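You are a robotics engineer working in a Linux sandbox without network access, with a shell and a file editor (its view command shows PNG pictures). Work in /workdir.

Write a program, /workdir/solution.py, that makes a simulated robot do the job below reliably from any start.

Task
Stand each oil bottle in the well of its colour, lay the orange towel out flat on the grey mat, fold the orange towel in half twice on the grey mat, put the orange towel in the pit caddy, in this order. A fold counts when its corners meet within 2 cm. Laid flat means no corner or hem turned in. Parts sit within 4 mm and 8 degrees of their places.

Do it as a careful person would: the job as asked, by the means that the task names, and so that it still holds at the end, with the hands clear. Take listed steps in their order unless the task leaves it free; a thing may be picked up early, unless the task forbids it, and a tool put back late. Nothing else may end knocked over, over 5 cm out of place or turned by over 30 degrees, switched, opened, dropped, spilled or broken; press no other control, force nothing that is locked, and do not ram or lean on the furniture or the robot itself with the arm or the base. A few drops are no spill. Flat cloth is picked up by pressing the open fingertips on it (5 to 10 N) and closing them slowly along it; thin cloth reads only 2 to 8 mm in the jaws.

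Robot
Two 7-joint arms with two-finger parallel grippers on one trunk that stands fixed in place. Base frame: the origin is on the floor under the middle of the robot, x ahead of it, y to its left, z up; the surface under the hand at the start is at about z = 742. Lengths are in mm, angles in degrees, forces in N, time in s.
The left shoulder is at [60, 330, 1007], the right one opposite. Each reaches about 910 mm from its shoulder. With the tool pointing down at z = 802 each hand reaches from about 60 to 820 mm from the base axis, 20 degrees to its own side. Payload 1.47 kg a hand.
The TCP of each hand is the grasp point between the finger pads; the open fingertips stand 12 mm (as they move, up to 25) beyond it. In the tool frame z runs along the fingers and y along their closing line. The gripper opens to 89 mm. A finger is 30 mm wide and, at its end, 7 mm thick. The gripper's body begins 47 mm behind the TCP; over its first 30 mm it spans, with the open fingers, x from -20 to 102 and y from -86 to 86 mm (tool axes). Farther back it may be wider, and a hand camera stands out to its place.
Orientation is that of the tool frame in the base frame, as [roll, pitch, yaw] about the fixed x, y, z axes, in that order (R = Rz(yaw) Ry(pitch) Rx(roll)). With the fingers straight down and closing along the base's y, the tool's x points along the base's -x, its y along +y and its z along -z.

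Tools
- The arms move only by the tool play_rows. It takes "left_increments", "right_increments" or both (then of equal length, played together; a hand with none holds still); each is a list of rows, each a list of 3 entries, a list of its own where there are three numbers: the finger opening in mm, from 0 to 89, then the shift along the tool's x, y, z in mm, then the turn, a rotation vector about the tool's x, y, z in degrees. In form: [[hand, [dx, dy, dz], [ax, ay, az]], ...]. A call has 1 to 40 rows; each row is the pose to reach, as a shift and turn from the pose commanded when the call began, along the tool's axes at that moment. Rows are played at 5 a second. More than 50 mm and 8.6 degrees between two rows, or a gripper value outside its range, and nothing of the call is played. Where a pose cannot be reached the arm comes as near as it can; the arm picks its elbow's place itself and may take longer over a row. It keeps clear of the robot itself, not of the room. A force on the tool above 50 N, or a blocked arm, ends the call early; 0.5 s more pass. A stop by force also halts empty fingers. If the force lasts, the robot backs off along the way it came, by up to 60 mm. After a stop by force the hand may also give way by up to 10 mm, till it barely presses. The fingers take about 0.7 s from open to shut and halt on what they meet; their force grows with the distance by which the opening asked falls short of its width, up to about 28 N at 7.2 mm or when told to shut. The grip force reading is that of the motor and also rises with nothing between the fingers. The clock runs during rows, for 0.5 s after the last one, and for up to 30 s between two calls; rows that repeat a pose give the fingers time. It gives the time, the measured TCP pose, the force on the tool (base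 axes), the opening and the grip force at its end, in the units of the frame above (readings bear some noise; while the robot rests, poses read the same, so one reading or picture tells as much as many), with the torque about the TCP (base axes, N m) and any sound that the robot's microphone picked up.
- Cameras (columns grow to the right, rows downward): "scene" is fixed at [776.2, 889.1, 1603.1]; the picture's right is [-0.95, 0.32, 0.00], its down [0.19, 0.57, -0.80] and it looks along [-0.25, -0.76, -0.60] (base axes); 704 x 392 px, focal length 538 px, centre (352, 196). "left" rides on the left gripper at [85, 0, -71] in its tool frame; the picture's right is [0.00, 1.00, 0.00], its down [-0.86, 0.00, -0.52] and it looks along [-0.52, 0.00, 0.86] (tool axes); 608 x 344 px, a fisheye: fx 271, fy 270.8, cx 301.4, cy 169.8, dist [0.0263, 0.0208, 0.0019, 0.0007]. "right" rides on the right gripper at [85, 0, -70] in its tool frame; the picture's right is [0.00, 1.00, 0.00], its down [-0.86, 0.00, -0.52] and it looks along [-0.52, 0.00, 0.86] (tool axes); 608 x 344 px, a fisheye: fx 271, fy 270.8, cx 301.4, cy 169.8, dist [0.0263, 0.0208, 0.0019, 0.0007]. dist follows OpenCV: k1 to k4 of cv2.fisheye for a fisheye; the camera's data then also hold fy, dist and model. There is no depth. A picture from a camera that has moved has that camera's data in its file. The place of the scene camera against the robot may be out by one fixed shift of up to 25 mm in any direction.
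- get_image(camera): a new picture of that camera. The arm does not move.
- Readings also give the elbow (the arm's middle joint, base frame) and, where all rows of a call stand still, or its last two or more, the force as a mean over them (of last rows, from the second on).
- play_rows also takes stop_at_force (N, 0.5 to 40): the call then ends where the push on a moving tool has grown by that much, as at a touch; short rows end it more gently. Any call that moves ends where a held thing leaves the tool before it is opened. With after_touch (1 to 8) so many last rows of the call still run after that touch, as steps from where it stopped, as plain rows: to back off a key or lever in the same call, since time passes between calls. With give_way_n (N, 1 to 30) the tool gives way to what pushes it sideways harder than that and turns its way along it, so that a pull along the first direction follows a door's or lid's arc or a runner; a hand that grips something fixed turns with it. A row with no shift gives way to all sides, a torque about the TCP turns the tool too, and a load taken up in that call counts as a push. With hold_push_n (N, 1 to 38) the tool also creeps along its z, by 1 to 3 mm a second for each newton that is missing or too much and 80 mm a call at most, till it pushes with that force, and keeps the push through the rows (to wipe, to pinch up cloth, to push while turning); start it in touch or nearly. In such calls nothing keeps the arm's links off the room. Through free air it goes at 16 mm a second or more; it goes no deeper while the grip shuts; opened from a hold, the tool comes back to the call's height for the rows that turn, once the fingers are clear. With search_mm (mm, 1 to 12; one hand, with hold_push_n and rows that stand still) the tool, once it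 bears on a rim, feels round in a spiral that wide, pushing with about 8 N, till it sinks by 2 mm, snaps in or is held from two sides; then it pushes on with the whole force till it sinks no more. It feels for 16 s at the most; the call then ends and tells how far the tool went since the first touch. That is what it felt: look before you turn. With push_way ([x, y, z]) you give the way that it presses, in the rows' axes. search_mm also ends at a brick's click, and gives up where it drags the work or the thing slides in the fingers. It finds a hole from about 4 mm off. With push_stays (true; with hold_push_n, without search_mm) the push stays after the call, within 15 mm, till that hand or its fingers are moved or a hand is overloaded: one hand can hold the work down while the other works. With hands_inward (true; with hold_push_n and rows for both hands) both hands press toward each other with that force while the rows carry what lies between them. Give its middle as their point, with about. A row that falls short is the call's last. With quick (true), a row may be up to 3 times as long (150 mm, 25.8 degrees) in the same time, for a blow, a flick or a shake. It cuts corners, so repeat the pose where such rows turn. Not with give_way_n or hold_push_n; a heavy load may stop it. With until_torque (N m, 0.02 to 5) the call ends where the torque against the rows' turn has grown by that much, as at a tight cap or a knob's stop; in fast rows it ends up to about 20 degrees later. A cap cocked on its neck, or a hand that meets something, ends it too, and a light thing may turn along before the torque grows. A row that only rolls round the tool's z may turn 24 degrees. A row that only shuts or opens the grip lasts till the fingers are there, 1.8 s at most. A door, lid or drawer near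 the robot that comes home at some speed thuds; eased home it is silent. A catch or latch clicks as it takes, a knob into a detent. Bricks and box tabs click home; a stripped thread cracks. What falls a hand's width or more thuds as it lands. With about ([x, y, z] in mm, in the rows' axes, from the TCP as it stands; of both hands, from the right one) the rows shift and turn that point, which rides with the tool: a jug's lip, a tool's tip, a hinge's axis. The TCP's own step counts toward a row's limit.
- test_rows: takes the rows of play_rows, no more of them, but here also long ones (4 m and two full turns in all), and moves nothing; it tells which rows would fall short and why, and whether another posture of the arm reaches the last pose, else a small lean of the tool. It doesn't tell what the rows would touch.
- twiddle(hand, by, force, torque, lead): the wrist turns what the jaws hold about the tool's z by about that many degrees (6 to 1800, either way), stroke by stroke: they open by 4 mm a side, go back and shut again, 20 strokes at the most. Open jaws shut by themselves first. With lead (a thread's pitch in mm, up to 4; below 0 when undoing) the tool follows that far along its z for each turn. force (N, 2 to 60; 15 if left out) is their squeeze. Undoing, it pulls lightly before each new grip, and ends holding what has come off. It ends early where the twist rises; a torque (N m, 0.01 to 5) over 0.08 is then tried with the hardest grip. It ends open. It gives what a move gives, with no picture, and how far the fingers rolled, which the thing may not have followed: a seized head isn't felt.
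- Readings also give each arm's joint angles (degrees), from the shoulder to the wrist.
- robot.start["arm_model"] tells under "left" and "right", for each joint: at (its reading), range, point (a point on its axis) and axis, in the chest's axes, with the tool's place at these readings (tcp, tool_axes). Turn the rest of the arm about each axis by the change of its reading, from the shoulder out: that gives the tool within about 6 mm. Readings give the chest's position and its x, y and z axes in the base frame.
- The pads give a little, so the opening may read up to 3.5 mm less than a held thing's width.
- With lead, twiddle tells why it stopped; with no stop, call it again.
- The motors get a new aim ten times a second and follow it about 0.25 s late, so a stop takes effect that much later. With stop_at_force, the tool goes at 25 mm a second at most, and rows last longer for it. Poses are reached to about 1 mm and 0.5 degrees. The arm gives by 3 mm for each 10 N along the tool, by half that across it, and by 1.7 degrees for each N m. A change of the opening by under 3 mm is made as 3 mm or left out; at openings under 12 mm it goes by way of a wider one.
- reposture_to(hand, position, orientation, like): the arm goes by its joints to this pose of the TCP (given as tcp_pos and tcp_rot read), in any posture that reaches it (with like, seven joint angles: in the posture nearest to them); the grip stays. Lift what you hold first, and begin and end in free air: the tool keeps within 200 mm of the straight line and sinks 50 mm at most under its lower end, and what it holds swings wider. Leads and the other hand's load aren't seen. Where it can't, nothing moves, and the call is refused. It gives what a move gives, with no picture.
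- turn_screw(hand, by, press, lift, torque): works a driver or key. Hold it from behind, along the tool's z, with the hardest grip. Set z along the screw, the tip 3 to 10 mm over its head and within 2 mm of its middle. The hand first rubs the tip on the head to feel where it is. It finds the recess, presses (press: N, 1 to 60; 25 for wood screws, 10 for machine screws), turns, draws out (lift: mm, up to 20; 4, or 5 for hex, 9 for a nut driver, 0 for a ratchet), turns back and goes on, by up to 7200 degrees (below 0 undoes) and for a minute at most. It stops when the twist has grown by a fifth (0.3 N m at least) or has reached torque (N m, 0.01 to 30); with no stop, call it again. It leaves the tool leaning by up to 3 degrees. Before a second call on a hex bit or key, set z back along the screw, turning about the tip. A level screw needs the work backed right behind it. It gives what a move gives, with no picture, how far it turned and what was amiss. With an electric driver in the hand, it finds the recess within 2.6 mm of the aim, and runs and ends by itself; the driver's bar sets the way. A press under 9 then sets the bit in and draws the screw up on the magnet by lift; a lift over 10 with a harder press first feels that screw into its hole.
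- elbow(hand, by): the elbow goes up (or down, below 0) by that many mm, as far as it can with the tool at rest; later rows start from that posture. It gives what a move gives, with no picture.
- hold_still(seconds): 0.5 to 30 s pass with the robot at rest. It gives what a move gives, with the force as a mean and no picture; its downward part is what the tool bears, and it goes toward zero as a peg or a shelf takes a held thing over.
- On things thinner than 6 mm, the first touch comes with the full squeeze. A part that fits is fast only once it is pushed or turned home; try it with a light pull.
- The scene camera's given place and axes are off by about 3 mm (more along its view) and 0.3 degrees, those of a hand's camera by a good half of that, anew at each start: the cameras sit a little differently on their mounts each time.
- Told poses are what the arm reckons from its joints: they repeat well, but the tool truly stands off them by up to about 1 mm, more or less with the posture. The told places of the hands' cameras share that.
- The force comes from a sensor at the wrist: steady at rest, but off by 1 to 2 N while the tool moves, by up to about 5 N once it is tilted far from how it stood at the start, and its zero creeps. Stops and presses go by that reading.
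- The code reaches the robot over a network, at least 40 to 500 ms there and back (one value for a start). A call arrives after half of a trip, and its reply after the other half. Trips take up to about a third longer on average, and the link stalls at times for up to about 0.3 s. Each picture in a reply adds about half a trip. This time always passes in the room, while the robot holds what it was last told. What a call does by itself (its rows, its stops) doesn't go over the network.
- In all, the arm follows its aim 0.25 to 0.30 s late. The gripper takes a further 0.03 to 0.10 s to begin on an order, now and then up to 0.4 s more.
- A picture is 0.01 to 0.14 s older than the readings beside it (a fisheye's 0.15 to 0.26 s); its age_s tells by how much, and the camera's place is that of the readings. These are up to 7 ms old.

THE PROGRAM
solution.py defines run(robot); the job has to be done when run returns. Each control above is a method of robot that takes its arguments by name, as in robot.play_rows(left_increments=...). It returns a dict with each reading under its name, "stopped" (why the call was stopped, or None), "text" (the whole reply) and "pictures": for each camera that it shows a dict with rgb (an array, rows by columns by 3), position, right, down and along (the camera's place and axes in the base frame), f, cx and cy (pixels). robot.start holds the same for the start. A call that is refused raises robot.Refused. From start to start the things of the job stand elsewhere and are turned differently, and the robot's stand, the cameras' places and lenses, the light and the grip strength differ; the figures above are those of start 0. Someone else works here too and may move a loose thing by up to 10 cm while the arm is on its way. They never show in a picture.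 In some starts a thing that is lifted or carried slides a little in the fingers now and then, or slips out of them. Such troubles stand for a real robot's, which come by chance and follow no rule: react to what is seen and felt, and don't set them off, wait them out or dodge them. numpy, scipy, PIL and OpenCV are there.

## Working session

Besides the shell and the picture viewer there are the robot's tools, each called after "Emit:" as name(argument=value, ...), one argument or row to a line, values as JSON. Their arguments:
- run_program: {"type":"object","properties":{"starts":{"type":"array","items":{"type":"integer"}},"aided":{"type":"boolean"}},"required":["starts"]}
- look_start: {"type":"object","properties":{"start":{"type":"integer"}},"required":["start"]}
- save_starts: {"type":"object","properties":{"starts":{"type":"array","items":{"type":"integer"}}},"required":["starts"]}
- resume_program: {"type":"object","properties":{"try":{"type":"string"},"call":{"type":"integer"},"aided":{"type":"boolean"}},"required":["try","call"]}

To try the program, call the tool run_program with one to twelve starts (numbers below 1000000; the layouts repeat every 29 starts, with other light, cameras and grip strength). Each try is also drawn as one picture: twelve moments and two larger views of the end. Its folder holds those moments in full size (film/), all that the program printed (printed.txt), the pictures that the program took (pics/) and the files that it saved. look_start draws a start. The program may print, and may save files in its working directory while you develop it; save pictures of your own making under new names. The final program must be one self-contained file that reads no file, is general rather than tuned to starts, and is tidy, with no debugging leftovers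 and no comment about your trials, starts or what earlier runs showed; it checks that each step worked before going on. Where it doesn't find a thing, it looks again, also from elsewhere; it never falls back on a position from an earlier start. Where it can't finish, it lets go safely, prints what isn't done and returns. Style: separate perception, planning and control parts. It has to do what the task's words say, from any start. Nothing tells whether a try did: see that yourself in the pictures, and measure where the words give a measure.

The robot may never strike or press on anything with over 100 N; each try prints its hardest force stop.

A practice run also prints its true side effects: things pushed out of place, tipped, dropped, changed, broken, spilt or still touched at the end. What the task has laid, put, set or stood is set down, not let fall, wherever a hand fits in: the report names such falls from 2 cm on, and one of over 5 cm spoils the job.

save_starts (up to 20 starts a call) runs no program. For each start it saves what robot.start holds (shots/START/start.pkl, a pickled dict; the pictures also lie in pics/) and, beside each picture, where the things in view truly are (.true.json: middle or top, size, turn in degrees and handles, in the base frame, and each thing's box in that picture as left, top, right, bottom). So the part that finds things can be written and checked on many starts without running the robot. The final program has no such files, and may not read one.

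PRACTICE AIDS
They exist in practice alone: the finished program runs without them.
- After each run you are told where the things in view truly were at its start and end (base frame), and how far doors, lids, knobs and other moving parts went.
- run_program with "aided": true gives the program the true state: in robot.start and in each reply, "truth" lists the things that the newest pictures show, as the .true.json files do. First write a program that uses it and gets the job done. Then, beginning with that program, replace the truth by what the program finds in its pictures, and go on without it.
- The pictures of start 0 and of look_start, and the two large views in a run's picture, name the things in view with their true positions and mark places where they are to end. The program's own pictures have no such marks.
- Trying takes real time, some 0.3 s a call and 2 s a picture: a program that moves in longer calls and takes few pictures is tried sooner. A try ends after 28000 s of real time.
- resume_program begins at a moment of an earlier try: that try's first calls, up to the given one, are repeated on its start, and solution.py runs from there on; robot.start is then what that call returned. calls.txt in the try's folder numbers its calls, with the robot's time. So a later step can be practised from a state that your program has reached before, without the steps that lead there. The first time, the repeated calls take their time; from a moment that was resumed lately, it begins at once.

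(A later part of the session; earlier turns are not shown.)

Emit:
run_program(
  starts=[925958,981623,157537,961977,308186,755776,54959,292537,268972,843256,620297,68324],
  aided=true,
)

```text
start 925958: the program ran to its end; ended at 1302 s after 656 calls; force stops 0; side effects: none; picture: runs/090_start925958/film.png
truly, at the start (base frame, mm): pit caddy middle [724.0, 194.0, 760.0], turned -91.0 degrees; green capped oil middle [672.0, 139.0, 791.0], turned -91.0 degrees; yellow capped oil middle [673.0, 251.0, 791.0], turned -91.0 degrees; red capped oil middle [722.0, 166.0, 791.0], turned -91.0 degrees; blue capped oil middle [672.0, 195.0, 791.0], turned -91.0 degrees; purple capped oil middle [723.0, 222.0, 791.0], turned -91.0 degrees; orange towel middle [380.0, 258.0, 760.0], its own corners [[400.0, 236.0, 743.0], [464.0, 327.0, 749.0], [303.0, 271.0, 774.0], [424.0, 118.0, 750.0]], 28% lying open; grey mat top [565.0, -155.0, 741.0], turned 90.0 degrees; pit caddy top [744.0, 194.0, 744.0], turned 89.0 degrees
truly, at the end (base frame, mm): pit caddy middle [724.0, 194.0, 760.0], turned -91.0 degrees; green capped oil middle [672.0, 139.0, 791.0], turned -91.0 degrees; yellow capped oil middle [673.0, 251.0, 791.0], turned -91.0 degrees; red capped oil middle [722.0, 166.0, 791.0], turned -91.0 degrees; blue capped oil middle [672.0, 195.0, 791.0], turned -91.0 degrees; purple capped oil middle [723.0, 222.0, 791.0], turned -91.0 degrees; orange towel middle [582.0, -110.0, 750.0], its own corners [[458.0, -192.0, 744.0], [423.0, -98.0, 745.0], [613.0, -28.0, 744.0], [614.0, -233.0, 744.0]], 52% lying open; grey mat top [565.0, -155.0, 741.0], turned 90.0 degrees; pit caddy top [744.0, 194.0, 744.0], turned 89.0 degrees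; teal club t-shirt middle [736.0, -501.0, 766.0], its own corners (two of the hem, then the upper outer ends) [[744.0, -483.0, 741.0], [685.0, -517.0, 741.0], [649.0, -539.0, 745.0], [809.0, -435.0, 741.0]], the middle of its top edge [621.0, -501.0, 741.0], 24% lying open; folded club t-shirt middle [445.0, -505.0, 771.0], turned -89.0 degrees; folded club t-shirt middle [455.0, -501.0, 750.0], turned -91.0 degrees
truly, parts that move: brown spares carton right bottom flap turns from 90 (shut) to 0 (open) degrees: -0 at the start, -0 to -0 on the way, -0 at the end; brown spares carton back bottom flap turns from 90 (shut) to 0 (open) degrees: 0 at the start, 0 to 0 on the way, 0 at the end; brown spares carton right wall turns from 90 (shut) to 0 (open) degrees: 2 at the start, 2 to 2 on the way, 2 at the end; brown spares carton back wall turns from 90 (shut) to 0 (open) degrees: 178 at the start, 178 to 178 on the way, 178 at the end; brown spares carton right top flap turns from 90 (shut) to 0 (open) degrees: -0 at the start, -0 to -0 on the way, -0 at the end
e before [-0.5, 5.9] mount [0.09 0.23] [388] 6.0/30 e [-0.1, 4.2] BA [-27   4] CD [-20   4] BCD [-26   6] [-22  19] [ 3 -1] 32 [15, 17, 23, 15]
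[734] 6.0/0 e [1.4, -0.1] BA [-9 18] CD [-3 16] BCD [-10  18] [-2  7] [1 1] 21 [17, 15, 13, 16]
time

start 981623: the program ran to its end; ended at 1288 s after 611 calls; force stops 0; side effects: none; picture: runs/090_start981623/film.png
truly, at the start (base frame, mm): pit caddy middle [576.0, 67.0, 761.0], turned 158.0 degrees; green capped oil middle [543.0, 136.0, 792.0], turned 158.0 degrees; yellow capped oil middle [647.0, 95.0, 793.0], turned 158.0 degrees; red capped oil middle [550.0, 79.0, 793.0], turned 158.0 degrees; blue capped oil middle [595.0, 116.0, 792.0], turned 158.0 degrees; purple capped oil middle [602.0, 59.0, 793.0], turned 158.0 degrees; orange towel middle [279.0, 206.0, 760.0], its own corners [[289.0, 156.0, 743.0], [356.0, 271.0, 748.0], [294.0, 303.0, 757.0], [359.0, 97.0, 743.0]], 28% lying open; grey mat top [465.0, -205.0, 741.0], turned 90.0 degrees; pit caddy top [568.0, 48.0, 745.0], turned -22.0 degrees; red tape gun middle [624.0, 352.0, 769.0], turned 10.0 degrees; brown spares carton right bottom flap middle [499.0, 515.0, 744.0], turned to -0.0 degrees (shut 90.0, open 0.0); brown spares carton back bottom flap middle [495.0, 545.0, 751.0], turned to 0.0 degrees (shut 90.0, open 0.0); brown spares carton right wall middle [582.0, 515.0, 744.0], turned to 2.0 degrees (shut 90.0, open 0.0); brown spares carton back wall middle [582.0, 545.0, 751.0], turned to 178.0 degrees (shut 90.0, open 0.0); brown spares carton back top flap middle [668.0, 545.0, 751.0], turned to 0.0 degrees (shut 90.0, open 0.0)
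truly, at the end (base frame, mm): pit caddy middle [576.0, 67.0, 761.0], turned 158.0 degrees; green capped oil middle [543.0, 136.0, 792.0], turned 158.0 degrees; yellow capped oil middle [647.0, 95.0, 793.0], turned 158.0 degrees; red capped oil middle [550.0, 79.0, 793.0], turned 158.0 degrees; blue capped oil middle [595.0, 116.0, 792.0], turned 158.0 degrees; purple capped oil middle [602.0, 59.0, 793.0], turned 158.0 degrees; orange towel middle [501.0, -307.0, 747.0], its own corners [[547.0, -394.0, 753.0], [523.0, -154.0, 746.0], [337.0, -205.0, 745.0], [366.0, -455.0, 754.0]], 70% lying open; grey mat top [465.0, -205.0, 741.0], turned 90.0 degrees; pit caddy top [568.0, 48.0, 745.0], turned -22.0 degrees; teal club t-shirt middle [636.0, -550.0, 766.0], its own corners (two of the hem, then the upper outer ends) [[644.0, -533.0, 741.0], [586.0, -567.0, 741.0], [549.0, -589.0, 745.0], [709.0, -484.0, 741.0]], the middle of its top edge [521.0, -551.0, 741.0], 24% lying open; folded club t-shirt middle [345.0, -556.0, 771.0], turned -88.0 degrees; folded club t-shirt middle [355.0, -551.0, 750.0], turned -91.0 degrees
truly, parts that move: brown spares carton right bottom flap turns from 90 (shut) to 0 (open) degrees: -0 at the start, -0 to -0 on the way, -0 at the end; brown spares carton back bottom flap turns from 90 (shut) to 0 (open) degrees: 0 at the start, 0 to 0 on the way, 0 at the end; brown spares carton right wall turns from 90 (shut) to 0 (open) degrees: 2 at the start, 2 to 2 on the way, 2 at the end; brown spares carton back wall turns from 90 (shut) to 0 (open) degrees: 178 at the start, 178 to 178 on the way, 178 at the end; brown spares carton back top flap turns from 90 (shut) to 0 (open) degrees: 0 at the start, 0 to 0 on the way, 0 at the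 end; brown spares carton front bottom flap turns from 90 (shut) to 0 (open) degrees: 0 at the start, 0 to 0 on the way, 0 at the end
e before [5.0, -3.5] mount [-0.28  0.16] [393] 2.5/0 e [2.2, -4.9] BA [ 2 15] CD [12 18] BCD [ 3 16] [6 3] [-4  2] 16 [18, 18, 11, 18]
[865] 6.0/30 e [1.8, -2.8] BA [-11  15] CD [-4 15] BCD [-11  15] [-61 -47] [ -1 -28] 80 [18, 16, 22, 54]
time

start 157537: the program ran to its end; ended at 1283 s after 719 calls; force stops 0; side effects: none; picture: runs/090_start157537/film.png
truly, at the start (base frame, mm): pit caddy middle [708.0, 249.0, 760.0], turned -87.0 degrees; green capped oil middle [658.0, 191.0, 791.0], turned -87.0 degrees; yellow capped oil middle [653.0, 303.0, 791.0], turned -87.0 degrees; red capped oil middle [707.0, 221.0, 791.0], turned -87.0 degrees; blue capped oil middle [656.0, 247.0, 791.0], turned -87.0 degrees; purple capped oil middle [704.0, 277.0, 791.0], turned -87.0 degrees; orange towel middle [366.0, 283.0, 760.0], its own corners [[375.0, 234.0, 743.0], [443.0, 348.0, 747.0], [383.0, 374.0, 758.0], [446.0, 166.0, 744.0]], 28% lying open; grey mat top [565.0, -105.0, 741.0], turned 90.0 degrees; pit caddy top [728.0, 250.0, 744.0], turned 93.0 degrees
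truly, at the end (base frame, mm): pit caddy middle [708.0, 249.0, 760.0], turned -87.0 degrees; green capped oil middle [658.0, 191.0, 791.0], turned -87.0 degrees; yellow capped oil middle [653.0, 303.0, 791.0], turned -87.0 degrees; red capped oil middle [707.0, 221.0, 791.0], turned -87.0 degrees; blue capped oil middle [656.0, 247.0, 791.0], turned -87.0 degrees; purple capped oil middle [704.0, 277.0, 791.0], turned -87.0 degrees; orange towel middle [531.0, -46.0, 745.0], its own corners [[340.0, -168.0, 744.0], [343.0, 77.0, 746.0], [718.0, 83.0, 744.0], [715.0, -176.0, 744.0]], 100% lying open; grey mat top [565.0, -105.0, 741.0], turned 90.0 degrees; pit caddy top [728.0, 250.0, 744.0], turned 93.0 degrees; folded club t-shirt middle [445.0, -455.0, 771.0], turned -89.0 degrees; folded club t-shirt middle [455.0, -451.0, 750.0], turned -91.0 degrees
truly, parts that move: brown spares carton right bottom flap turns from 90 (shut) to 0 (open) degrees: -0 at the start, -0 to -0 on the way, -0 at the end; brown spares carton back bottom flap turns from 90 (shut) to 0 (open) degrees: 0 at the start, 0 to 0 on the way, 0 at the end; brown spares carton right wall turns from 90 (shut) to 0 (open) degrees: 2 at the start, 2 to 2 on the way, 2 at the end; brown spares carton back wall turns from 90 (shut) to 0 (open) degrees: 178 at the start, 178 to 178 on the way, 178 at the end; brown spares carton right top flap turns from 90 (shut) to 0 (open) degrees: -0 at the start, -0 to -0 on the way, -0 at the end
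e before [2.2, 5.6] mount [-0.27  0.33] [462] 6.0/30 e [-0.2, 2.6] BA [0 1] CD [-10   1] BCD [0 1] [-7 13] [ 1 -9] 23 [11, 19, 14, 19]
time

start 961977: the program ran to its end; ended at 1336 s after 619 calls; force stops 0; side effects: none; picture: runs/090_start961977/film.png
truly, at the start (base frame, mm): pit caddy middle [645.0, 30.0, 761.0], turned 76.0 degrees; green capped oil middle [709.0, 72.0, 792.0], turned 76.0 degrees; yellow capped oil middle [682.0, -37.0, 793.0], turned 76.0 degrees; red capped oil middle [653.0, 57.0, 792.0], turned 76.0 degrees; blue capped oil middle [695.0, 18.0, 793.0], turned 76.0 degrees; purple capped oil middle [640.0, 2.0, 793.0], turned 76.0 degrees; orange towel middle [337.0, 67.0, 762.0], its own corners [[342.0, 25.0, 743.0], [422.0, 111.0, 755.0], [384.0, 154.0, 772.0], [397.0, -41.0, 744.0]], 26% lying open; grey mat top [515.0, -255.0, 741.0], turned 90.0 degrees; pit caddy top [625.0, 34.0, 745.0], turned -104.0 degrees; red tape gun middle [674.0, 302.0, 769.0], turned 10.0 degrees; brown spares carton right bottom flap middle [549.0, 465.0, 744.0], turned to -0.0 degrees (shut 90.0, open 0.0); brown spares carton back bottom flap middle [545.0, 495.0, 751.0], turned to 0.0 degrees (shut 90.0, open 0.0); brown spares carton right wall middle [632.0, 465.0, 744.0], turned to 2.0 degrees (shut 90.0, open 0.0); brown spares carton back wall middle [632.0, 495.0, 751.0], turned to 178.0 degrees (shut 90.0, open 0.0)
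truly, at the end (base frame, mm): pit caddy middle [645.0, 30.0, 761.0], turned 76.0 degrees; green capped oil middle [709.0, 72.0, 792.0], turned 76.0 degrees; yellow capped oil middle [682.0, -37.0, 793.0], turned 76.0 degrees; red capped oil middle [653.0, 57.0, 792.0], turned 76.0 degrees; blue capped oil middle [695.0, 18.0, 793.0], turned 76.0 degrees; purple capped oil middle [640.0, 2.0, 793.0], turned 76.0 degrees; orange towel middle [415.0, -156.0, 753.0], its own corners [[501.0, -91.0, 744.0], [512.0, -122.0, 761.0], [501.0, -92.0, 758.0], [508.0, -101.0, 751.0]], 27% lying open; grey mat top [515.0, -255.0, 741.0], turned 90.0 degrees; pit caddy top [625.0, 34.0, 745.0], turned -104.0 degrees; brown spares carton right bottom flap middle [549.0, 465.0, 744.0], turned to -0.0 degrees (shut 90.0, open 0.0); brown spares carton back bottom flap middle [545.0, 495.0, 751.0], turned to 0.0 degrees (shut 90.0, open 0.0); folded club t-shirt middle [395.0, -605.0, 771.0], turned -89.0 degrees; brown spares carton right wall middle [632.0, 465.0, 744.0], turned to 2.0 degrees (shut 90.0, open 0.0); brown spares carton back wall middle [632.0, 495.0, 751.0], turned to 178.0 degrees (shut 90.0, open 0.0); folded club t-shirt middle [405.0, -600.0, 750.0], turned -91.0 degrees; red tape gun middle [674.0, 302.0, 769.0], turned 10.0 degrees
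truly, parts that move: brown spares carton right bottom flap turns from 90 (shut) to 0 (open) degrees: -0 at the start, -0 to -0 on the way, -0 at the end; brown spares carton back bottom flap turns from 90 (shut) to 0 (open) degrees: 0 at the start, 0 to 0 on the way, 0 at the end; brown spares carton right wall turns from 90 (shut) to 0 (open) degrees: 2 at the start, 2 to 2 on the way, 2 at the end; brown spares carton back wall turns from 90 (shut) to 0 (open) degrees: 178 at the start, 178 to 178 on the way, 178 at the end; brown spares carton back top flap turns from 90 (shut) to 0 (open) degrees: 0 at the start, 0 to 0 on the way, 0 at the end; brown spares carton front bottom flap turns from 90 (shut) to 0 (open) degrees: 0 at the start, 0 to 0 on the way, 0 at the end; brown spares carton right top flap turns from 90 (shut) to 0 (open) degrees: -0 at the start, -0 to -0 on the way, -0 at the end; brown spares carton left bottom flap turns from 90 (shut) to 0 (open) degrees: 0 at the start, 0 to 0 on the way, 0 at the end
e before [4.3, -0.7] mount [-0.32  0.02] [253] 2.5/0 e [1.0, -0.6] BA [3 0] CD [10  4] BCD [4 1] [0 7] [-5 -6] 14 [9, 11, 13, 14]
[763] 6.0/30 e [-1.4, 0.9] BA [ 5 -6] CD [-10  -5] BCD [ 4 -6] [-11  11] [  4 -14] 29 [16, 18, 12, 22]
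[1241] 6.0/0 e [-0.8, 0.1] BA [  7 -11] CD [ -8 -12] BCD [  7 -10] [ 0 -1] [ 11 -31] 33 [16, 10, 11, 25]
time

start 308186: the program ran to its end; ended at 1301 s after 590 calls; force stops 0; side effects: none; picture: runs/090_start308186/film.png
truly, at the start (base frame, mm): pit caddy middle [639.0, 53.0, 760.0], turned -87.0 degrees; green capped oil middle [590.0, -5.0, 791.0], turned -87.0 degrees; yellow capped oil middle [584.0, 106.0, 791.0], turned -87.0 degrees; red capped oil middle [639.0, 25.0, 791.0], turned -87.0 degrees; blue capped oil middle [587.0, 51.0, 791.0], turned -87.0 degrees; purple capped oil middle [636.0, 81.0, 791.0], turned -87.0 degrees; orange towel middle [344.0, 18.0, 761.0], its own corners [[342.0, -12.0, 743.0], [445.0, 57.0, 749.0], [400.0, 90.0, 757.0], [358.0, -112.0, 766.0]], 28% lying open; grey mat top [515.0, -305.0, 741.0], turned 90.0 degrees; pit caddy top [659.0, 54.0, 744.0], turned 93.0 degrees; red tape gun middle [674.0, 252.0, 769.0], turned 10.0 degrees; brown spares carton right bottom flap middle [549.0, 415.0, 744.0], turned to -0.0 degrees (shut 90.0, open 0.0); brown spares carton back bottom flap middle [545.0, 445.0, 751.0], turned to 0.0 degrees (shut 90.0, open 0.0); brown spares carton right wall middle [632.0, 415.0, 744.0], turned to 2.0 degrees (shut 90.0, open 0.0); brown spares carton back wall middle [632.0, 445.0, 751.0], turned to 178.0 degrees (shut 90.0, open 0.0)
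truly, at the end (base frame, mm): pit caddy middle [639.0, 53.0, 760.0], turned -87.0 degrees; green capped oil middle [590.0, -5.0, 791.0], turned -87.0 degrees; yellow capped oil middle [584.0, 106.0, 791.0], turned -87.0 degrees; red capped oil middle [639.0, 25.0, 791.0], turned -87.0 degrees; blue capped oil middle [587.0, 51.0, 791.0], turned -87.0 degrees; purple capped oil middle [636.0, 81.0, 791.0], turned -87.0 degrees; orange towel middle [458.0, -294.0, 747.0], its own corners [[594.0, -404.0, 744.0], [558.0, -157.0, 781.0], [276.0, -182.0, 746.0], [293.0, -437.0, 747.0]], 81% lying open; grey mat top [515.0, -305.0, 741.0], turned 90.0 degrees; pit caddy top [659.0, 54.0, 744.0], turned 93.0 degrees; teal club t-shirt middle [686.0, -650.0, 766.0], its own corners (two of the hem, then the upper outer ends) [[694.0, -633.0, 741.0], [636.0, -667.0, 741.0], [599.0, -689.0, 745.0], [759.0, -584.0, 741.0]], the middle of its top edge [571.0, -651.0, 741.0], 24% lying open; folded club t-shirt middle [395.0, -655.0, 771.0], turned -89.0 degrees; folded club t-shirt middle [405.0, -650.0, 750.0], turned -91.0 degrees
truly, parts that move: brown spares carton right bottom flap turns from 90 (shut) to 0 (open) degrees: -0 at the start, -0 to -0 on the way, -0 at the end; brown spares carton back bottom flap turns from 90 (shut) to 0 (open) degrees: 0 at the start, 0 to 0 on the way, 0 at the end; brown spares carton right wall turns from 90 (shut) to 0 (open) degrees: 2 at the start, 2 to 2 on the way, 2 at the end; brown spares carton back wall turns from 90 (shut) to 0 (open) degrees: 178 at the start, 178 to 178 on the way, 178 at the end; brown spares carton front bottom flap turns from 90 (shut) to 0 (open) degrees: 0 at the start, 0 to 0 on the way, 0 at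 the end; brown spares carton back top flap turns from 90 (shut) to 0 (open) degrees: 0 at the start, 0 to 0 on the way, 0 at the end; brown spares carton right top flap turns from 90 (shut) to 0 (open) degrees: -0 at the start, -0 to -0 on the way, -0 at the end; brown spares carton left bottom flap turns from 90 (shut) to 0 (open) degrees: 0 at the start, 0 to 0 on the way, 0 at the end
e before [-0.5, 1.4] mount [0.18 0.28] [319] 2.5/0 e [1.0, -1.4] BA [9 7] CD [9 9] BCD [9 7] [ 7 11] [ 4 -3] 14 [13, 13, 14, 13]
[1041] 6.0/30 e [2.4, -1.4] BA [2 0] CD [-17   0] BCD [2 0] [-16  13] [ 3 -5] 26 [18, 21, 12, 19]
time

start 755776: the program ran to its end; ended at 1255 s after 517 calls; force stops 0; side effects: none; picture: runs/090_start755776/film.png
truly, at the start (base frame, mm): pit caddy middle [524.0, 37.0, 761.0], turned -166.0 degrees; green capped oil middle [457.0, 74.0, 792.0], turned -166.0 degrees; yellow capped oil middle [566.0, 101.0, 792.0], turned -166.0 degrees; red capped oil middle [496.0, 32.0, 793.0], turned -166.0 degrees; blue capped oil middle [512.0, 87.0, 792.0], turned -166.0 degrees; purple capped oil middle [551.0, 46.0, 793.0], turned -166.0 degrees; orange towel middle [243.0, 109.0, 760.0], its own corners [[240.0, 72.0, 743.0], [345.0, 126.0, 749.0], [304.0, 156.0, 759.0], [268.0, 2.0, 743.0]], 28% lying open; grey mat top [465.0, -255.0, 741.0], turned 90.0 degrees; pit caddy top [529.0, 17.0, 745.0], turned 14.0 degrees; red tape gun middle [624.0, 302.0, 769.0], turned 10.0 degrees; brown spares carton right bottom flap middle [499.0, 465.0, 744.0], turned to -0.0 degrees (shut 90.0, open 0.0); brown spares carton back bottom flap middle [495.0, 495.0, 751.0], turned to 0.0 degrees (shut 90.0, open 0.0); brown spares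 carton right wall middle [582.0, 465.0, 744.0], turned to 2.0 degrees (shut 90.0, open 0.0); brown spares carton back wall middle [582.0, 495.0, 751.0], turned to 178.0 degrees (shut 90.0, open 0.0)
truly, at the end (base frame, mm): pit caddy middle [524.0, 37.0, 761.0], turned -166.0 degrees; green capped oil middle [457.0, 74.0, 792.0], turned -166.0 degrees; yellow capped oil middle [566.0, 101.0, 792.0], turned -166.0 degrees; red capped oil middle [496.0, 32.0, 793.0], turned -166.0 degrees; blue capped oil middle [512.0, 87.0, 792.0], turned -166.0 degrees; purple capped oil middle [551.0, 46.0, 793.0], turned -166.0 degrees; orange towel middle [355.0, -300.0, 748.0], its own corners [[431.0, -428.0, 761.0], [432.0, -170.0, 749.0], [460.0, -175.0, 744.0], [440.0, -431.0, 748.0]], 52% lying open; grey mat top [465.0, -255.0, 741.0], turned 90.0 degrees; pit caddy top [529.0, 17.0, 745.0], turned 14.0 degrees; brown spares carton right wall middle [582.0, 465.0, 744.0], turned to 2.0 degrees (shut 90.0, open 0.0); brown spares carton back wall middle [582.0, 495.0, 751.0], turned to 178.0 degrees (shut 90.0, open 0.0); red tape gun middle [624.0, 302.0, 769.0], turned 10.0 degrees; folded club t-shirt middle [345.0, -605.0, 771.0], turned -89.0 degrees; folded club t-shirt middle [355.0, -601.0, 750.0], turned -91.0 degrees; brown spares carton back top flap middle [668.0, 495.0, 751.0], turned to 0.0 degrees (shut 90.0, open 0.0); teal club t-shirt middle [636.0, -600.0, 766.0], its own corners (two of the hem, then the upper outer ends) [[644.0, -583.0, 741.0], [586.0, -617.0, 741.0], [549.0, -639.0, 745.0], [709.0, -534.0, 741.0]], the middle of its top edge [521.0, -601.0, 741.0], 24% lying open
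truly, parts that move: brown spares carton right bottom flap turns from 90 (shut) to 0 (open) degrees: -0 at the start, -0 to -0 on the way, -0 at the end; brown spares carton back bottom flap turns from 90 (shut) to 0 (open) degrees: 0 at the start, 0 to 0 on the way, 0 at the end; brown spares carton right wall turns from 90 (shut) to 0 (open) degrees: 2 at the start, 2 to 2 on the way, 2 at the end; brown spares carton back wall turns from 90 (shut) to 0 (open) degrees: 178 at the start, 178 to 178 on the way, 178 at the end; brown spares carton back top flap turns from 90 (shut) to 0 (open) degrees: 0 at the start, 0 to 0 on the way, 0 at the end; brown spares carton front bottom flap turns from 90 (shut) to 0 (open) degrees: 0 at the start, 0 to 0 on the way, 0 at the end; brown spares carton right top flap turns from 90 (shut) to 0 (open) degrees: -0 at the start, -0 to -0 on the way, -0 at the end; brown spares carton left wall turns from 90 (shut) to 0 (open) degrees: 2 at the start, 2 to 2 on the way, 2 at the end
e before [-1.6, 2.4] mount [0.18 0.34] [232] 2.5/30 e [0.0, -0.5] BA [13  4] CD [15  3] BCD [13  3] [14  9] [ 3 -8] 20 [14, 15, 11, 20]
[631] 2.5/0 e [-1.9, -0.8] BA [ 5 10] CD [12 10] BCD [ 4 10] [ 2 13] [-1  1] 13 [11, 12, 10, 13]
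[1194] 6.0/30 e [0.6, -1.2] BA [-28   5] CD [-9  3] jump [26]
time

start 54959: the program ran to its end; ended at 1261 s after 637 calls; force stops 0; side effects: none; picture: runs/090_start54959/film.png
truly, at the start (base frame, mm): pit caddy middle [574.0, 115.0, 761.0], turned 172.0 degrees; green capped oil middle [526.0, 174.0, 792.0], turned 172.0 degrees; yellow capped oil middle [637.0, 159.0, 792.0], turned 172.0 degrees; red capped oil middle [547.0, 121.0, 793.0], turned 172.0 degrees; blue capped oil middle [582.0, 166.0, 792.0], turned 172.0 degrees; purple capped oil middle [602.0, 113.0, 793.0], turned 172.0 degrees; orange towel middle [284.0, 255.0, 756.0], its own corners [[301.0, 251.0, 743.0], [369.0, 316.0, 743.0], [320.0, 332.0, 784.0], [330.0, 103.0, 764.0]], 29% lying open; grey mat top [515.0, -155.0, 741.0], turned 90.0 degrees; pit caddy top [572.0, 95.0, 745.0], turned -8.0 degrees
truly, at the end (base frame, mm): pit caddy middle [574.0, 115.0, 761.0], turned 172.0 degrees; green capped oil middle [526.0, 174.0, 792.0], turned 172.0 degrees; yellow capped oil middle [637.0, 159.0, 792.0], turned 172.0 degrees; red capped oil middle [547.0, 121.0, 793.0], turned 172.0 degrees; blue capped oil middle [582.0, 166.0, 792.0], turned 172.0 degrees; purple capped oil middle [602.0, 113.0, 793.0], turned 172.0 degrees; orange towel middle [482.0, -195.0, 745.0], its own corners [[293.0, -317.0, 744.0], [293.0, -73.0, 744.0], [667.0, -64.0, 746.0], [668.0, -322.0, 749.0]], 100% lying open; grey mat top [515.0, -155.0, 741.0], turned 90.0 degrees; pit caddy top [572.0, 95.0, 745.0], turned -8.0 degrees; folded club t-shirt middle [395.0, -505.0, 771.0], turned -89.0 degrees; folded club t-shirt middle [405.0, -501.0, 750.0], turned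 -91.0 degrees; teal club t-shirt middle [686.0, -501.0, 766.0], its own corners (two of the hem, then the upper outer ends) [[694.0, -483.0, 741.0], [635.0, -517.0, 741.0], [599.0, -539.0, 745.0], [759.0, -435.0, 741.0]], the middle of its top edge [571.0, -501.0, 741.0], 24% lying open
truly, parts that move: brown spares carton right bottom flap turns from 90 (shut) to 0 (open) degrees: -0 at the start, -0 to -0 on the way, -0 at the end; brown spares carton back bottom flap turns from 90 (shut) to 0 (open) degrees: 0 at the start, 0 to 0 on the way, 0 at the end; brown spares carton right wall turns from 90 (shut) to 0 (open) degrees: 2 at the start, 2 to 2 on the way, 2 at the end; brown spares carton back wall turns from 90 (shut) to 0 (open) degrees: 178 at the start, 178 to 178 on the way, 178 at the end; brown spares carton back top flap turns from 90 (shut) to 0 (open) degrees: 0 at the start, 0 to 0 on the way, 0 at the end; brown spares carton right top flap turns from 90 (shut) to 0 (open) degrees: -0 at the start, -0 to -0 on the way, -0 at the end
e before [3.2, 0.5] mount [-0.2   0.15] [576] 2.5/0 e [1.1, -1.1] BA [5 4] CD [12  3] BCD [5 5] [ 3 12] [ 1 -8] 20 [14, 12, 12, 18]
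time

start 292537: the program ran to its end; ended at 1279 s after 724 calls; force stops 0; side effects: none; picture: runs/090_start292537/film.png
truly, at the start (base frame, mm): pit caddy middle [647.0, 187.0, 761.0], turned 9.0 degrees; green capped oil middle [710.0, 145.0, 793.0], turned 9.0 degrees; yellow capped oil middle [600.0, 127.0, 793.0], turned 9.0 degrees; red capped oil middle [675.0, 190.0, 793.0], turned 9.0 degrees; blue capped oil middle [655.0, 136.0, 793.0], turned 9.0 degrees; purple capped oil middle [619.0, 181.0, 793.0], turned 9.0 degrees; orange towel middle [390.0, 329.0, 763.0], its own corners [[399.0, 314.0, 743.0], [466.0, 399.0, 754.0], [403.0, 430.0, 783.0], [462.0, 246.0, 743.0]], 26% lying open; grey mat top [565.0, -105.0, 741.0], turned 90.0 degrees; pit caddy top [644.0, 207.0, 745.0], turned -171.0 degrees; brown spares carton right bottom flap middle [600.0, 615.0, 744.0], turned to -0.0 degrees (shut 90.0, open 0.0); brown spares carton back bottom flap middle [596.0, 645.0, 751.0], turned to 0.0 degrees (shut 90.0, open 0.0); red tape gun middle [724.0, 452.0, 769.0], turned 10.0 degrees; brown spares carton right wall middle [682.0, 615.0, 744.0], turned to 2.0 degrees (shut 90.0, open 0.0); brown spares carton back wall middle [682.0, 645.0, 751.0], turned to 178.0 degrees (shut 90.0, open 0.0); folded club t-shirt middle [445.0, -455.0, 771.0], turned -89.0 degrees; brown spares carton back top flap middle [768.0, 645.0, 751.0], turned to 0.0 degrees (shut 90.0, open 0.0)
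truly, at the end (base frame, mm): pit caddy middle [651.0, 190.0, 761.0], turned 11.0 degrees; green capped oil middle [716.0, 150.0, 793.0], turned 11.0 degrees; yellow capped oil middle [607.0, 128.0, 793.0], turned 11.0 degrees; red capped oil middle [679.0, 193.0, 793.0], turned 11.0 degrees; blue capped oil middle [661.0, 139.0, 793.0], turned 11.0 degrees; purple capped oil middle [624.0, 183.0, 793.0], turned 11.0 degrees; orange towel middle [632.0, -200.0, 758.0], its own corners [[654.0, -240.0, 744.0], [681.0, -232.0, 744.0], [713.0, -235.0, 765.0], [604.0, -222.0, 744.0]], 24% lying open; grey mat top [565.0, -105.0, 741.0], turned 90.0 degrees; pit caddy top [647.0, 210.0, 745.0], turned -169.0 degrees; teal club t-shirt middle [736.0, -451.0, 766.0], its own corners (two of the hem, then the upper outer ends) [[744.0, -433.0, 741.0], [685.0, -467.0, 741.0], [649.0, -489.0, 745.0], [809.0, -385.0, 741.0]], the middle of its top edge [621.0, -451.0, 741.0], 24% lying open; folded club t-shirt middle [445.0, -455.0, 771.0], turned -89.0 degrees; folded club t-shirt middle [455.0, -451.0, 750.0], turned -91.0 degrees
truly, parts that move: brown spares carton right bottom flap turns from 90 (shut) to 0 (open) degrees: -0 at the start, -0 to -0 on the way, -0 at the end; brown spares carton back bottom flap turns from 90 (shut) to 0 (open) degrees: 0 at the start, 0 to 0 on the way, 0 at the end; brown spares carton right wall turns from 90 (shut) to 0 (open) degrees: 2 at the start, 2 to 2 on the way, 2 at the end; brown spares carton back wall turns from 90 (shut) to 0 (open) degrees: 178 at the start, 178 to 178 on the way, 178 at the end; brown spares carton back top flap turns from 90 (shut) to 0 (open) degrees: 0 at the start, 0 to 0 on the way, 0 at the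 end; brown spares carton front bottom flap turns from 90 (shut) to 0 (open) degrees: 0 at the start, 0 to 0 on the way, 0 at the end; brown spares carton right top flap turns from 90 (shut) to 0 (open) degrees: -0 at the start, -0 to -0 on the way, -0 at the end
e before [1.4, 6.1] mount [-0.13  0.35] [365] 2.5/0 e [0.1, 3.0] BA [7 5] CD [7 4] BCD [8 6] [ 8 13] [ 7 -2] 15 [8, 15, 13, 13]
[980] 6.0/30 e [0.9, 1.2] BA [-6  4] CD [-3  4] BCD [-6  4] [-5 10] [ 1 -7] 18 [16, 14, 11, 16]
time

start 268972: the program ran to its end; ended at 1310 s after 578 calls; force stops 0; side effects: none; picture: runs/090_start268972/film.png
truly, at the start (base frame, mm): pit caddy middle [671.0, 30.0, 761.0], turned -21.0 degrees; green capped oil middle [705.0, -38.0, 793.0], turned -21.0 degrees; yellow capped oil middle [601.0, 2.0, 793.0], turned -21.0 degrees; red capped oil middle [697.0, 19.0, 793.0], turned -21.0 degrees; blue capped oil middle [653.0, -18.0, 793.0], turned -21.0 degrees; purple capped oil middle [644.0, 38.0, 793.0], turned -21.0 degrees; orange towel middle [379.0, 120.0, 761.0], its own corners [[393.0, 127.0, 743.0], [472.0, 178.0, 758.0], [411.0, 195.0, 755.0], [423.0, -12.0, 743.0]], 28% lying open; grey mat top [565.0, -255.0, 741.0], turned 90.0 degrees; pit caddy top [678.0, 49.0, 745.0], turned 159.0 degrees
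truly, at the end (base frame, mm): pit caddy middle [671.0, 30.0, 761.0], turned -21.0 degrees; green capped oil middle [705.0, -38.0, 793.0], turned -21.0 degrees; yellow capped oil middle [601.0, 2.0, 793.0], turned -21.0 degrees; red capped oil middle [697.0, 19.0, 793.0], turned -21.0 degrees; blue capped oil middle [653.0, -18.0, 793.0], turned -21.0 degrees; purple capped oil middle [644.0, 38.0, 793.0], turned -21.0 degrees; orange towel middle [422.0, -289.0, 756.0], its own corners [[324.0, -316.0, 756.0], [450.0, -150.0, 751.0], [418.0, -137.0, 747.0], [414.0, -342.0, 744.0]], 37% lying open; grey mat top [565.0, -255.0, 741.0], turned 90.0 degrees; pit caddy top [678.0, 49.0, 745.0], turned 159.0 degrees; folded club t-shirt middle [445.0, -606.0, 771.0], turned -89.0 degrees; folded club t-shirt middle [455.0, -601.0, 750.0], turned -91.0 degrees; brown spares carton back bottom flap middle [595.0, 495.0, 751.0], turned to 0.0 degrees (shut 90.0, open 0.0); brown spares carton right bottom flap middle [599.0, 465.0, 744.0], turned to -0.0 degrees (shut 90.0, open 0.0); brown spares carton right wall middle [682.0, 465.0, 744.0], turned to 2.0 degrees (shut 90.0, open 0.0); brown spares carton back wall middle [682.0, 495.0, 751.0], turned to 178.0 degrees (shut 90.0, open 0.0); red tape gun middle [724.0, 302.0, 769.0], turned 10.0 degrees
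truly, parts that move: brown spares carton right bottom flap turns from 90 (shut) to 0 (open) degrees: -0 at the start, -0 to -0 on the way, -0 at the end; brown spares carton back bottom flap turns from 90 (shut) to 0 (open) degrees: 0 at the start, 0 to 0 on the way, 0 at the end; brown spares carton right wall turns from 90 (shut) to 0 (open) degrees: 2 at the start, 2 to 2 on the way, 2 at the end; brown spares carton back wall turns from 90 (shut) to 0 (open) degrees: 178 at the start, 178 to 178 on the way, 178 at the end; brown spares carton front bottom flap turns from 90 (shut) to 0 (open) degrees: 0 at the start, 0 to 0 on the way, 0 at the end; brown spares carton back top flap turns from 90 (shut) to 0 (open) degrees: 0 at the start, 0 to 0 on the way, 0 at the end; brown spares carton right top flap turns from 90 (shut) to 0 (open) degrees: -0 at the start, -0 to -0 on the way, -0 at the end; brown spares carton left bottom flap turns from 90 (shut) to 0 (open) degrees: 0 at the start, 0 to 0 on the way, 0 at the end
e before [3.7, 2.3] mount [0.37 0.71] [188] 2.5/0 e [7.2, -3.9] BA [-23   3] CD [-6  2] BCD [-23   2] [-9  5] [  0 -17] 30 [20, 16, 21, 22]
[578] 6.0/30 e [8.7, -4.0] BA [-38  10] CD [-29  11] jump [32]
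[1097] 6.0/0 e [7.9, -8.2] BA [27  5] CD [42  7] BCD [27  6] [26  5] [-57 -56] 104 [23, 16, 21, 45]
time

start 843256: the program ran to its end; ended at 1296 s after 896 calls; force stops 0; side effects: none; picture: runs/090_start843256/film.png
truly, at the start (base frame, mm): pit caddy middle [686.0, 209.0, 761.0], turned -179.0 degrees; green capped oil middle [630.0, 260.0, 792.0], turned -179.0 degrees; yellow capped oil middle [742.0, 261.0, 792.0], turned -179.0 degrees; red capped oil middle [658.0, 211.0, 792.0], turned -179.0 degrees; blue capped oil middle [686.0, 261.0, 792.0], turned -179.0 degrees; purple capped oil middle [714.0, 211.0, 792.0], turned -179.0 degrees; orange towel middle [322.0, 205.0, 761.0], its own corners [[341.0, 183.0, 743.0], [385.0, 288.0, 750.0], [255.0, 205.0, 766.0], [421.0, 112.0, 744.0]], 28% lying open; grey mat top [465.0, -105.0, 741.0], turned 90.0 degrees; pit caddy top [686.0, 189.0, 745.0], turned 1.0 degrees; red tape gun middle [624.0, 452.0, 769.0], turned 10.0 degrees; brown spares carton right bottom flap middle [500.0, 615.0, 744.0], turned to -0.0 degrees (shut 90.0, open 0.0); brown spares carton back bottom flap middle [496.0, 645.0, 751.0], turned to 0.0 degrees (shut 90.0, open 0.0); brown spares carton right wall middle [582.0, 615.0, 744.0], turned to 2.0 degrees (shut 90.0, open 0.0); brown spares carton back wall middle [582.0, 645.0, 751.0], turned to 178.0 degrees (shut 90.0, open 0.0); brown spares carton back top flap middle [668.0, 645.0, 751.0], turned to 0.0 degrees (shut 90.0, open 0.0); brown spares carton front bottom flap middle [496.0, 785.0, 742.0], turned to 0.0 degrees (shut 90.0, open 0.0)
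truly, at the end (base frame, mm): pit caddy middle [686.0, 209.0, 761.0], turned -179.0 degrees; green capped oil middle [630.0, 260.0, 792.0], turned -179.0 degrees; yellow capped oil middle [742.0, 261.0, 792.0], turned -179.0 degrees; red capped oil middle [658.0, 211.0, 792.0], turned -179.0 degrees; blue capped oil middle [686.0, 261.0, 792.0], turned -179.0 degrees; purple capped oil middle [714.0, 211.0, 792.0], turned -179.0 degrees; orange towel middle [360.0, 1.0, 754.0], its own corners [[449.0, 66.0, 744.0], [450.0, 58.0, 759.0], [444.0, 56.0, 765.0], [451.0, 51.0, 744.0]], 26% lying open; grey mat top [465.0, -105.0, 741.0], turned 90.0 degrees; pit caddy top [686.0, 189.0, 745.0], turned 1.0 degrees; folded club t-shirt middle [345.0, -455.0, 771.0], turned -89.0 degrees; folded club t-shirt middle [355.0, -451.0, 750.0], turned -91.0 degrees; red tape gun middle [624.0, 452.0, 769.0], turned 10.0 degrees; teal club t-shirt middle [636.0, -451.0, 766.0], its own corners (two of the hem, then the upper outer ends) [[644.0, -433.0, 741.0], [585.0, -467.0, 741.0], [549.0, -489.0, 745.0], [709.0, -385.0, 741.0]], the middle of its top edge [521.0, -451.0, 741.0], 24% lying open; brown spares carton right bottom flap middle [500.0, 615.0, 744.0], turned to -0.0 degrees (shut 90.0, open 0.0); brown spares carton right wall middle [582.0, 615.0, 744.0], turned to 2.0 degrees (shut 90.0, open 0.0); brown spares carton back bottom flap middle [496.0, 645.0, 751.0], turned to 0.0 degrees (shut 90.0, open 0.0)
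truly, parts that move: brown spares carton right bottom flap turns from 90 (shut) to 0 (open) degrees: -0 at the start, -0 to -0 on the way, -0 at the end; brown spares carton back bottom flap turns from 90 (shut) to 0 (open) degrees: 0 at the start, 0 to 0 on the way, 0 at the end; brown spares carton right wall turns from 90 (shut) to 0 (open) degrees: 2 at the start, 2 to 2 on the way, 2 at the end; brown spares carton back wall turns from 90 (shut) to 0 (open) degrees: 178 at the start, 178 to 178 on the way, 178 at the end; brown spares carton back top flap turns from 90 (shut) to 0 (open) degrees: 0 at the start, 0 to 0 on the way, 0 at the end; brown spares carton front bottom flap turns from 90 (shut) to 0 (open) degrees: 0 at the start, 0 to 0 on the way, 0 at the end; brown spares carton right top flap turns from 90 (shut) to 0 (open) degrees: -0 at the start, -0 to -0 on the way, -0 at the end
e before [-1.0, -3.9] mount [0.18 0.03] [189] 2.5/30 e [0.6, -4.3] BA [7 7] CD [12  5] BCD [7 6] [9 4] [  0 -13] 20 [13, 12, 9, 21]
[1170] 2.5/0 e [0.7, 2.1] BA [-2 15] CD [10 17] BCD [-2 15] [-1  7] [-7  5] 15 [16, 14, 9, 12]
time

start 620297: the program ran to its end; ended at 1305 s after 652 calls; force stops 0; side effects: none; picture: runs/090_start620297/film.png
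truly, at the start (base frame, mm): pit caddy middle [735.0, 143.0, 761.0], turned -123.0 degrees; green capped oil middle [661.0, 124.0, 793.0], turned -123.0 degrees; yellow capped oil middle [721.0, 218.0, 792.0], turned -123.0 degrees; red capped oil middle [718.0, 121.0, 793.0], turned -123.0 degrees; blue capped oil middle [691.0, 171.0, 792.0], turned -123.0 degrees; purple capped oil middle [748.0, 168.0, 792.0], turned -123.0 degrees; orange towel middle [370.0, 293.0, 762.0], its own corners [[397.0, 243.0, 743.0], [440.0, 370.0, 750.0], [379.0, 371.0, 763.0], [443.0, 230.0, 752.0]], 26% lying open; grey mat top [565.0, -155.0, 741.0], turned 90.0 degrees; pit caddy top [752.0, 132.0, 745.0], turned 57.0 degrees; red tape gun middle [724.0, 402.0, 769.0], turned 10.0 degrees; brown spares carton right bottom flap middle [600.0, 565.0, 744.0], turned to -0.0 degrees (shut 90.0, open 0.0); brown spares carton back bottom flap middle [596.0, 595.0, 751.0], turned to 0.0 degrees (shut 90.0, open 0.0); folded club t-shirt middle [445.0, -505.0, 771.0], turned -89.0 degrees; folded club t-shirt middle [455.0, -501.0, 750.0], turned -91.0 degrees; brown spares carton right wall middle [682.0, 565.0, 744.0], turned to 2.0 degrees (shut 90.0, open 0.0)
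truly, at the end (base frame, mm): pit caddy middle [735.0, 143.0, 761.0], turned -123.0 degrees; green capped oil middle [661.0, 124.0, 793.0], turned -123.0 degrees; yellow capped oil middle [721.0, 218.0, 792.0], turned -123.0 degrees; red capped oil middle [718.0, 121.0, 793.0], turned -123.0 degrees; blue capped oil middle [691.0, 171.0, 792.0], turned -123.0 degrees; purple capped oil middle [748.0, 168.0, 792.0], turned -123.0 degrees; orange towel middle [603.0, -143.0, 764.0], its own corners [[614.0, -226.0, 744.0], [693.0, -160.0, 762.0], [695.0, -171.0, 744.0], [666.0, -216.0, 746.0]], 29% lying open; grey mat top [565.0, -155.0, 741.0], turned 90.0 degrees; pit caddy top [752.0, 132.0, 745.0], turned 57.0 degrees; teal club t-shirt middle [736.0, -501.0, 766.0], its own corners (two of the hem, then the upper outer ends) [[744.0, -483.0, 741.0], [685.0, -517.0, 741.0], [649.0, -539.0, 745.0], [809.0, -435.0, 741.0]], the middle of its top edge [621.0, -501.0, 741.0], 24% lying open; folded club t-shirt middle [445.0, -505.0, 771.0], turned -89.0 degrees; folded club t-shirt middle [455.0, -501.0, 750.0], turned -91.0 degrees
truly, parts that move: brown spares carton right bottom flap turns from 90 (shut) to 0 (open) degrees: -0 at the start, -0 to -0 on the way, -0 at the end; brown spares carton back bottom flap turns from 90 (shut) to 0 (open) degrees: 0 at the start, 0 to 0 on the way, 0 at the end; brown spares carton right wall turns from 90 (shut) to 0 (open) degrees: 2 at the start, 2 to 2 on the way, 2 at the end; brown spares carton back wall turns from 90 (shut) to 0 (open) degrees: 178 at the start, 178 to 178 on the way, 178 at the end; brown spares carton right top flap turns from 90 (shut) to 0 (open) degrees: -0 at the start, -0 to -0 on the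 way, -0 at the end
e before [1.2, 3.1] mount [0.13 0.26] [218] 6.0/30 e [1.9, 1.1] BA [-26  24] CD [ 1 21] jump [32]
[457] 6.0/0 e [2.5, 3.5] BA [-26   9] CD [-19   9] BCD [-25  10] [-20  18] [2 0] 29 [14, 19, 22, 14]
[1083] 2.5/30 e [2.8, 3.7] BA [3 1] CD [-7  1] BCD [3 2] [ 0 10] [11 -9] 22 [11, 14, 13, 17]
time

start 68324: the program ran to its end; ended at 1294 s after 576 calls; force stops 1, the hardest at 50 N; side effects: none; picture: runs/090_start68324/film.png
truly, at the start (base frame, mm): pit caddy middle [676.0, 47.0, 760.0], turned -89.0 degrees; green capped oil middle [625.0, -11.0, 791.0], turned -89.0 degrees; yellow capped oil middle [622.0, 101.0, 791.0], turned -89.0 degrees; red capped oil middle [674.0, 19.0, 791.0], turned -89.0 degrees; blue capped oil middle [624.0, 45.0, 791.0], turned -89.0 degrees; purple capped oil middle [673.0, 75.0, 791.0], turned -89.0 degrees; orange towel middle [386.0, 120.0, 760.0], its own corners [[385.0, 91.0, 743.0], [489.0, 131.0, 750.0], [405.0, 220.0, 757.0], [407.0, 7.0, 743.0]], 27% lying open; grey mat top [565.0, -305.0, 741.0], turned 90.0 degrees; pit caddy top [696.0, 47.0, 744.0], turned 91.0 degrees
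truly, at the end (base frame, mm): pit caddy middle [676.0, 47.0, 760.0], turned -89.0 degrees; green capped oil middle [625.0, -11.0, 791.0], turned -89.0 degrees; yellow capped oil middle [622.0, 101.0, 791.0], turned -89.0 degrees; red capped oil middle [674.0, 19.0, 791.0], turned -89.0 degrees; blue capped oil middle [624.0, 45.0, 791.0], turned -89.0 degrees; purple capped oil middle [673.0, 75.0, 791.0], turned -89.0 degrees; orange towel middle [582.0, -266.0, 752.0], its own corners [[391.0, -341.0, 745.0], [489.0, -289.0, 744.0], [622.0, -184.0, 791.0], [622.0, -382.0, 750.0]], 54% lying open; grey mat top [565.0, -305.0, 741.0], turned 90.0 degrees; pit caddy top [696.0, 47.0, 744.0], turned 91.0 degrees; teal club t-shirt middle [736.0, -650.0, 766.0], its own corners (two of the hem, then the upper outer ends) [[744.0, -633.0, 741.0], [686.0, -667.0, 741.0], [649.0, -689.0, 745.0], [809.0, -584.0, 741.0]], the middle of its top edge [621.0, -651.0, 741.0], 24% lying open; folded club t-shirt middle [445.0, -655.0, 771.0], turned -89.0 degrees; folded club t-shirt middle [455.0, -650.0, 750.0], turned -91.0 degrees
truly, parts that move: brown spares carton back bottom flap turns from 90 (shut) to 0 (open) degrees: 0 at the start, 0 to 0 on the way, 0 at the end; brown spares carton right bottom flap turns from 90 (shut) to 0 (open) degrees: -0 at the start, -0 to -0 on the way, -0 at the end; brown spares carton back wall turns from 90 (shut) to 0 (open) degrees: 178 at the start, 178 to 178 on the way, 178 at the end; brown spares carton right wall turns from 90 (shut) to 0 (open) degrees: 2 at the start, 2 to 2 on the way, 2 at the end; brown spares carton front bottom flap turns from 90 (shut) to 0 (open) degrees: 0 at the start, 0 to 0 on the way, 0 at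 the end; brown spares carton left bottom flap turns from 90 (shut) to 0 (open) degrees: 0 at the start, 0 to 0 on the way, 0 at the end; brown spares carton right top flap turns from 90 (shut) to 0 (open) degrees: -0 at the start, -0 to -0 on the way, -0 at the end; brown spares carton back top flap turns from 90 (shut) to 0 (open) degrees: 0 at the start, 0 to 0 on the way, 0 at the end
e before [4.0, 1.5] mount [-0.16  0.12] [238] 6.0/30 e [2.5, 0.4] BA [ -7 -20] CD [-26 -17] jump [28]
[502] 6.0/0 e [1.4, 0.3] BA [ 2 22] CD [44 20] jump [32]
[811] 2.5/30 e [0.7, -0.5] BA [ 7 12] CD [10 11] BCD [ 8 11] [5 9] [-2 -1] 16 [11, 11, 9, 14]
time
```

```bash
cd /workdir; grep -n "CALIB" -B14 runs/090_start268972/log.txt | cut -c1-230; grep -n -i "force" runs/090_start68324/log.txt | grep -v stop_at_force | cut -c1-330 | head
```

```text
83-   . 164.7 play l6 [376.6, -198.4, 785.0] F[0.2, 0.2, -0.9] w4.4/22.5 q[42, 42, 21, 90, -18, 51, 71] e[219, 158, 1190] r6 [375.1, -393.0, 785.6] F[0.1, 0.1, 0.1] w4.4/22.6 q[-7, -6, -4, 159, -2, 26, -10] e[81, -337, 1304]   
84-   . 165.8 play l2 [351.0, -198.4, 772.3] F[0.5, 0.1, -0.3] w4.4/22.5 q[44, 41, 21, 94, -18, 48, 73] e[212, 156, 1194] r2 [352.6, -392.4, 772.1] F[0.6, -0.2, 0.2] w4.4/22.6 q[-7, -5, -5, 161, -1, 27, -12] e[84, -338, 1303]   
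85-   . 167.8 play l6 [350.5, -180.3, 772.2] F[0.0, 0.2, -0.8] w43.7/0.0 q[42, 39, 21, 98, -18, 46, 73] e[211, 166, 1203] r6 [350.9, -410.4, 771.4] F[0.0, 0.1, 0.1] w43.7/0.0 q[-9, -6, -7, 163, -1, 23, -15] e[80, -340, 1304]   
86-   . 169.1 play l3 [350.6, -180.5, 772.1] F[-0.1, 0.1, -0.7] w43.7/0.1 q[43, 39, 21, 98, -18, 46, 73] e[211, 166, 1203] r3 [351.0, -410.3, 771.4] F[-0.1, 0.1, 0.2] w43.7/0.0 q[-9, -6, -7, 163, -1, 23, -15] e[80, -340, 1304]   
87-   . 171.2 play l6 [349.9, -180.0, 921.8] F[0.3, 0.0, -0.8] w43.7/0.2 q[41, 27, 24, 91, -12, 65, 69] e[178, 200, 1247] r6 [351.2, -410.7, 921.6] F[0.1, 0.1, 0.1] w43.7/0.1 q[-10, -31, -6, 153, -3, 58, -13] e[-44, -317, 1285]   
88-   . 175.1 play l16 [517.7, 401.8, 1078.7] F[0.5, 0.0, -0.7] w88.9/0.0 q[1, -3, -10, 102, 0, 81, -8] e[96, 338, 1301] r16 [536.5, -294.0, 1124.4] F[0.2, 0.5, 0.1] w88.9/0.1 q[-3, -16, 7, 115, 1, 60, 4] e[28, -322, 1303]   
89-   . 176.3 repo l0 [517.7, 401.6, 1078.8] F[0.3, 0.1, -0.7] w88.9/0.0 q[1, -3, -10, 102, 0, 81, -8] e[96, 338, 1302]   
90-pic 7 right [[342, -417, 744], [336, -171, 744], [710, -163, 744], [717, -421, 744]] 0.99
91-SPREAD 7 1.03
92-   . 180.7 play l16 [519.8, 399.9, 1079.7] F[0.3, -0.1, -1.0] w88.9/0.0 q[1, -3, -10, 101, 0, 81, -9] e[97, 338, 1302] r16 [531.5, -345.4, 1125.5] F[0.3, 0.0, 0.1] w88.9/0.0 q[-2, 2, -11, 90, 21, 93, -103] e[121, -342, 1298]   
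93-   . 182.0 repo r0 [531.4, -345.3, 1125.7] F[0.3, 0.0, 0.1] w88.9/0.0 q[-2, 2, -11, 90, 21, 93, -103] e[121, -342, 1298]   
94-pic 8 right [[342, -417, 744], [336, -171, 744], [710, -163, 744], [717, -421, 744]] 0.99
95-   . 186.4 play l16 [520.0, 399.9, 1079.7] F[0.3, 0.0, -0.8] w88.9/0.0 q[1, -3, -10, 101, 0, 81, -9] e[97, 338, 1302] r16 [520.6, -291.2, 1124.7] F[0.3, 0.1, 0.2] w88.9/0.1 q[-4, -19, 8, 118, 1, 61, 4] e[12, -320, 1301]   
96-pic 9 right [[342, -417, 744], [336, -171, 744], [710, -163, 744], [717, -421, 744]] 0.99
97:CALIB 9 {'left': array([0., 0.]), 'right': array([0.37384617, 0.71034831])}
565:   . 1180.0 play l8 [396.1, -381.6, 1182.3] F[0.4, 2.8, -0.5] w7.3/7.5 q[53, 36, 20, 57, -19, 42, 30] e[172, 151, 1217]  stopped in row 8 (left hand): the force on the tool passed its limit at 50 N (the readings are from after the stop) (hand on the other arm);  is now t 
```

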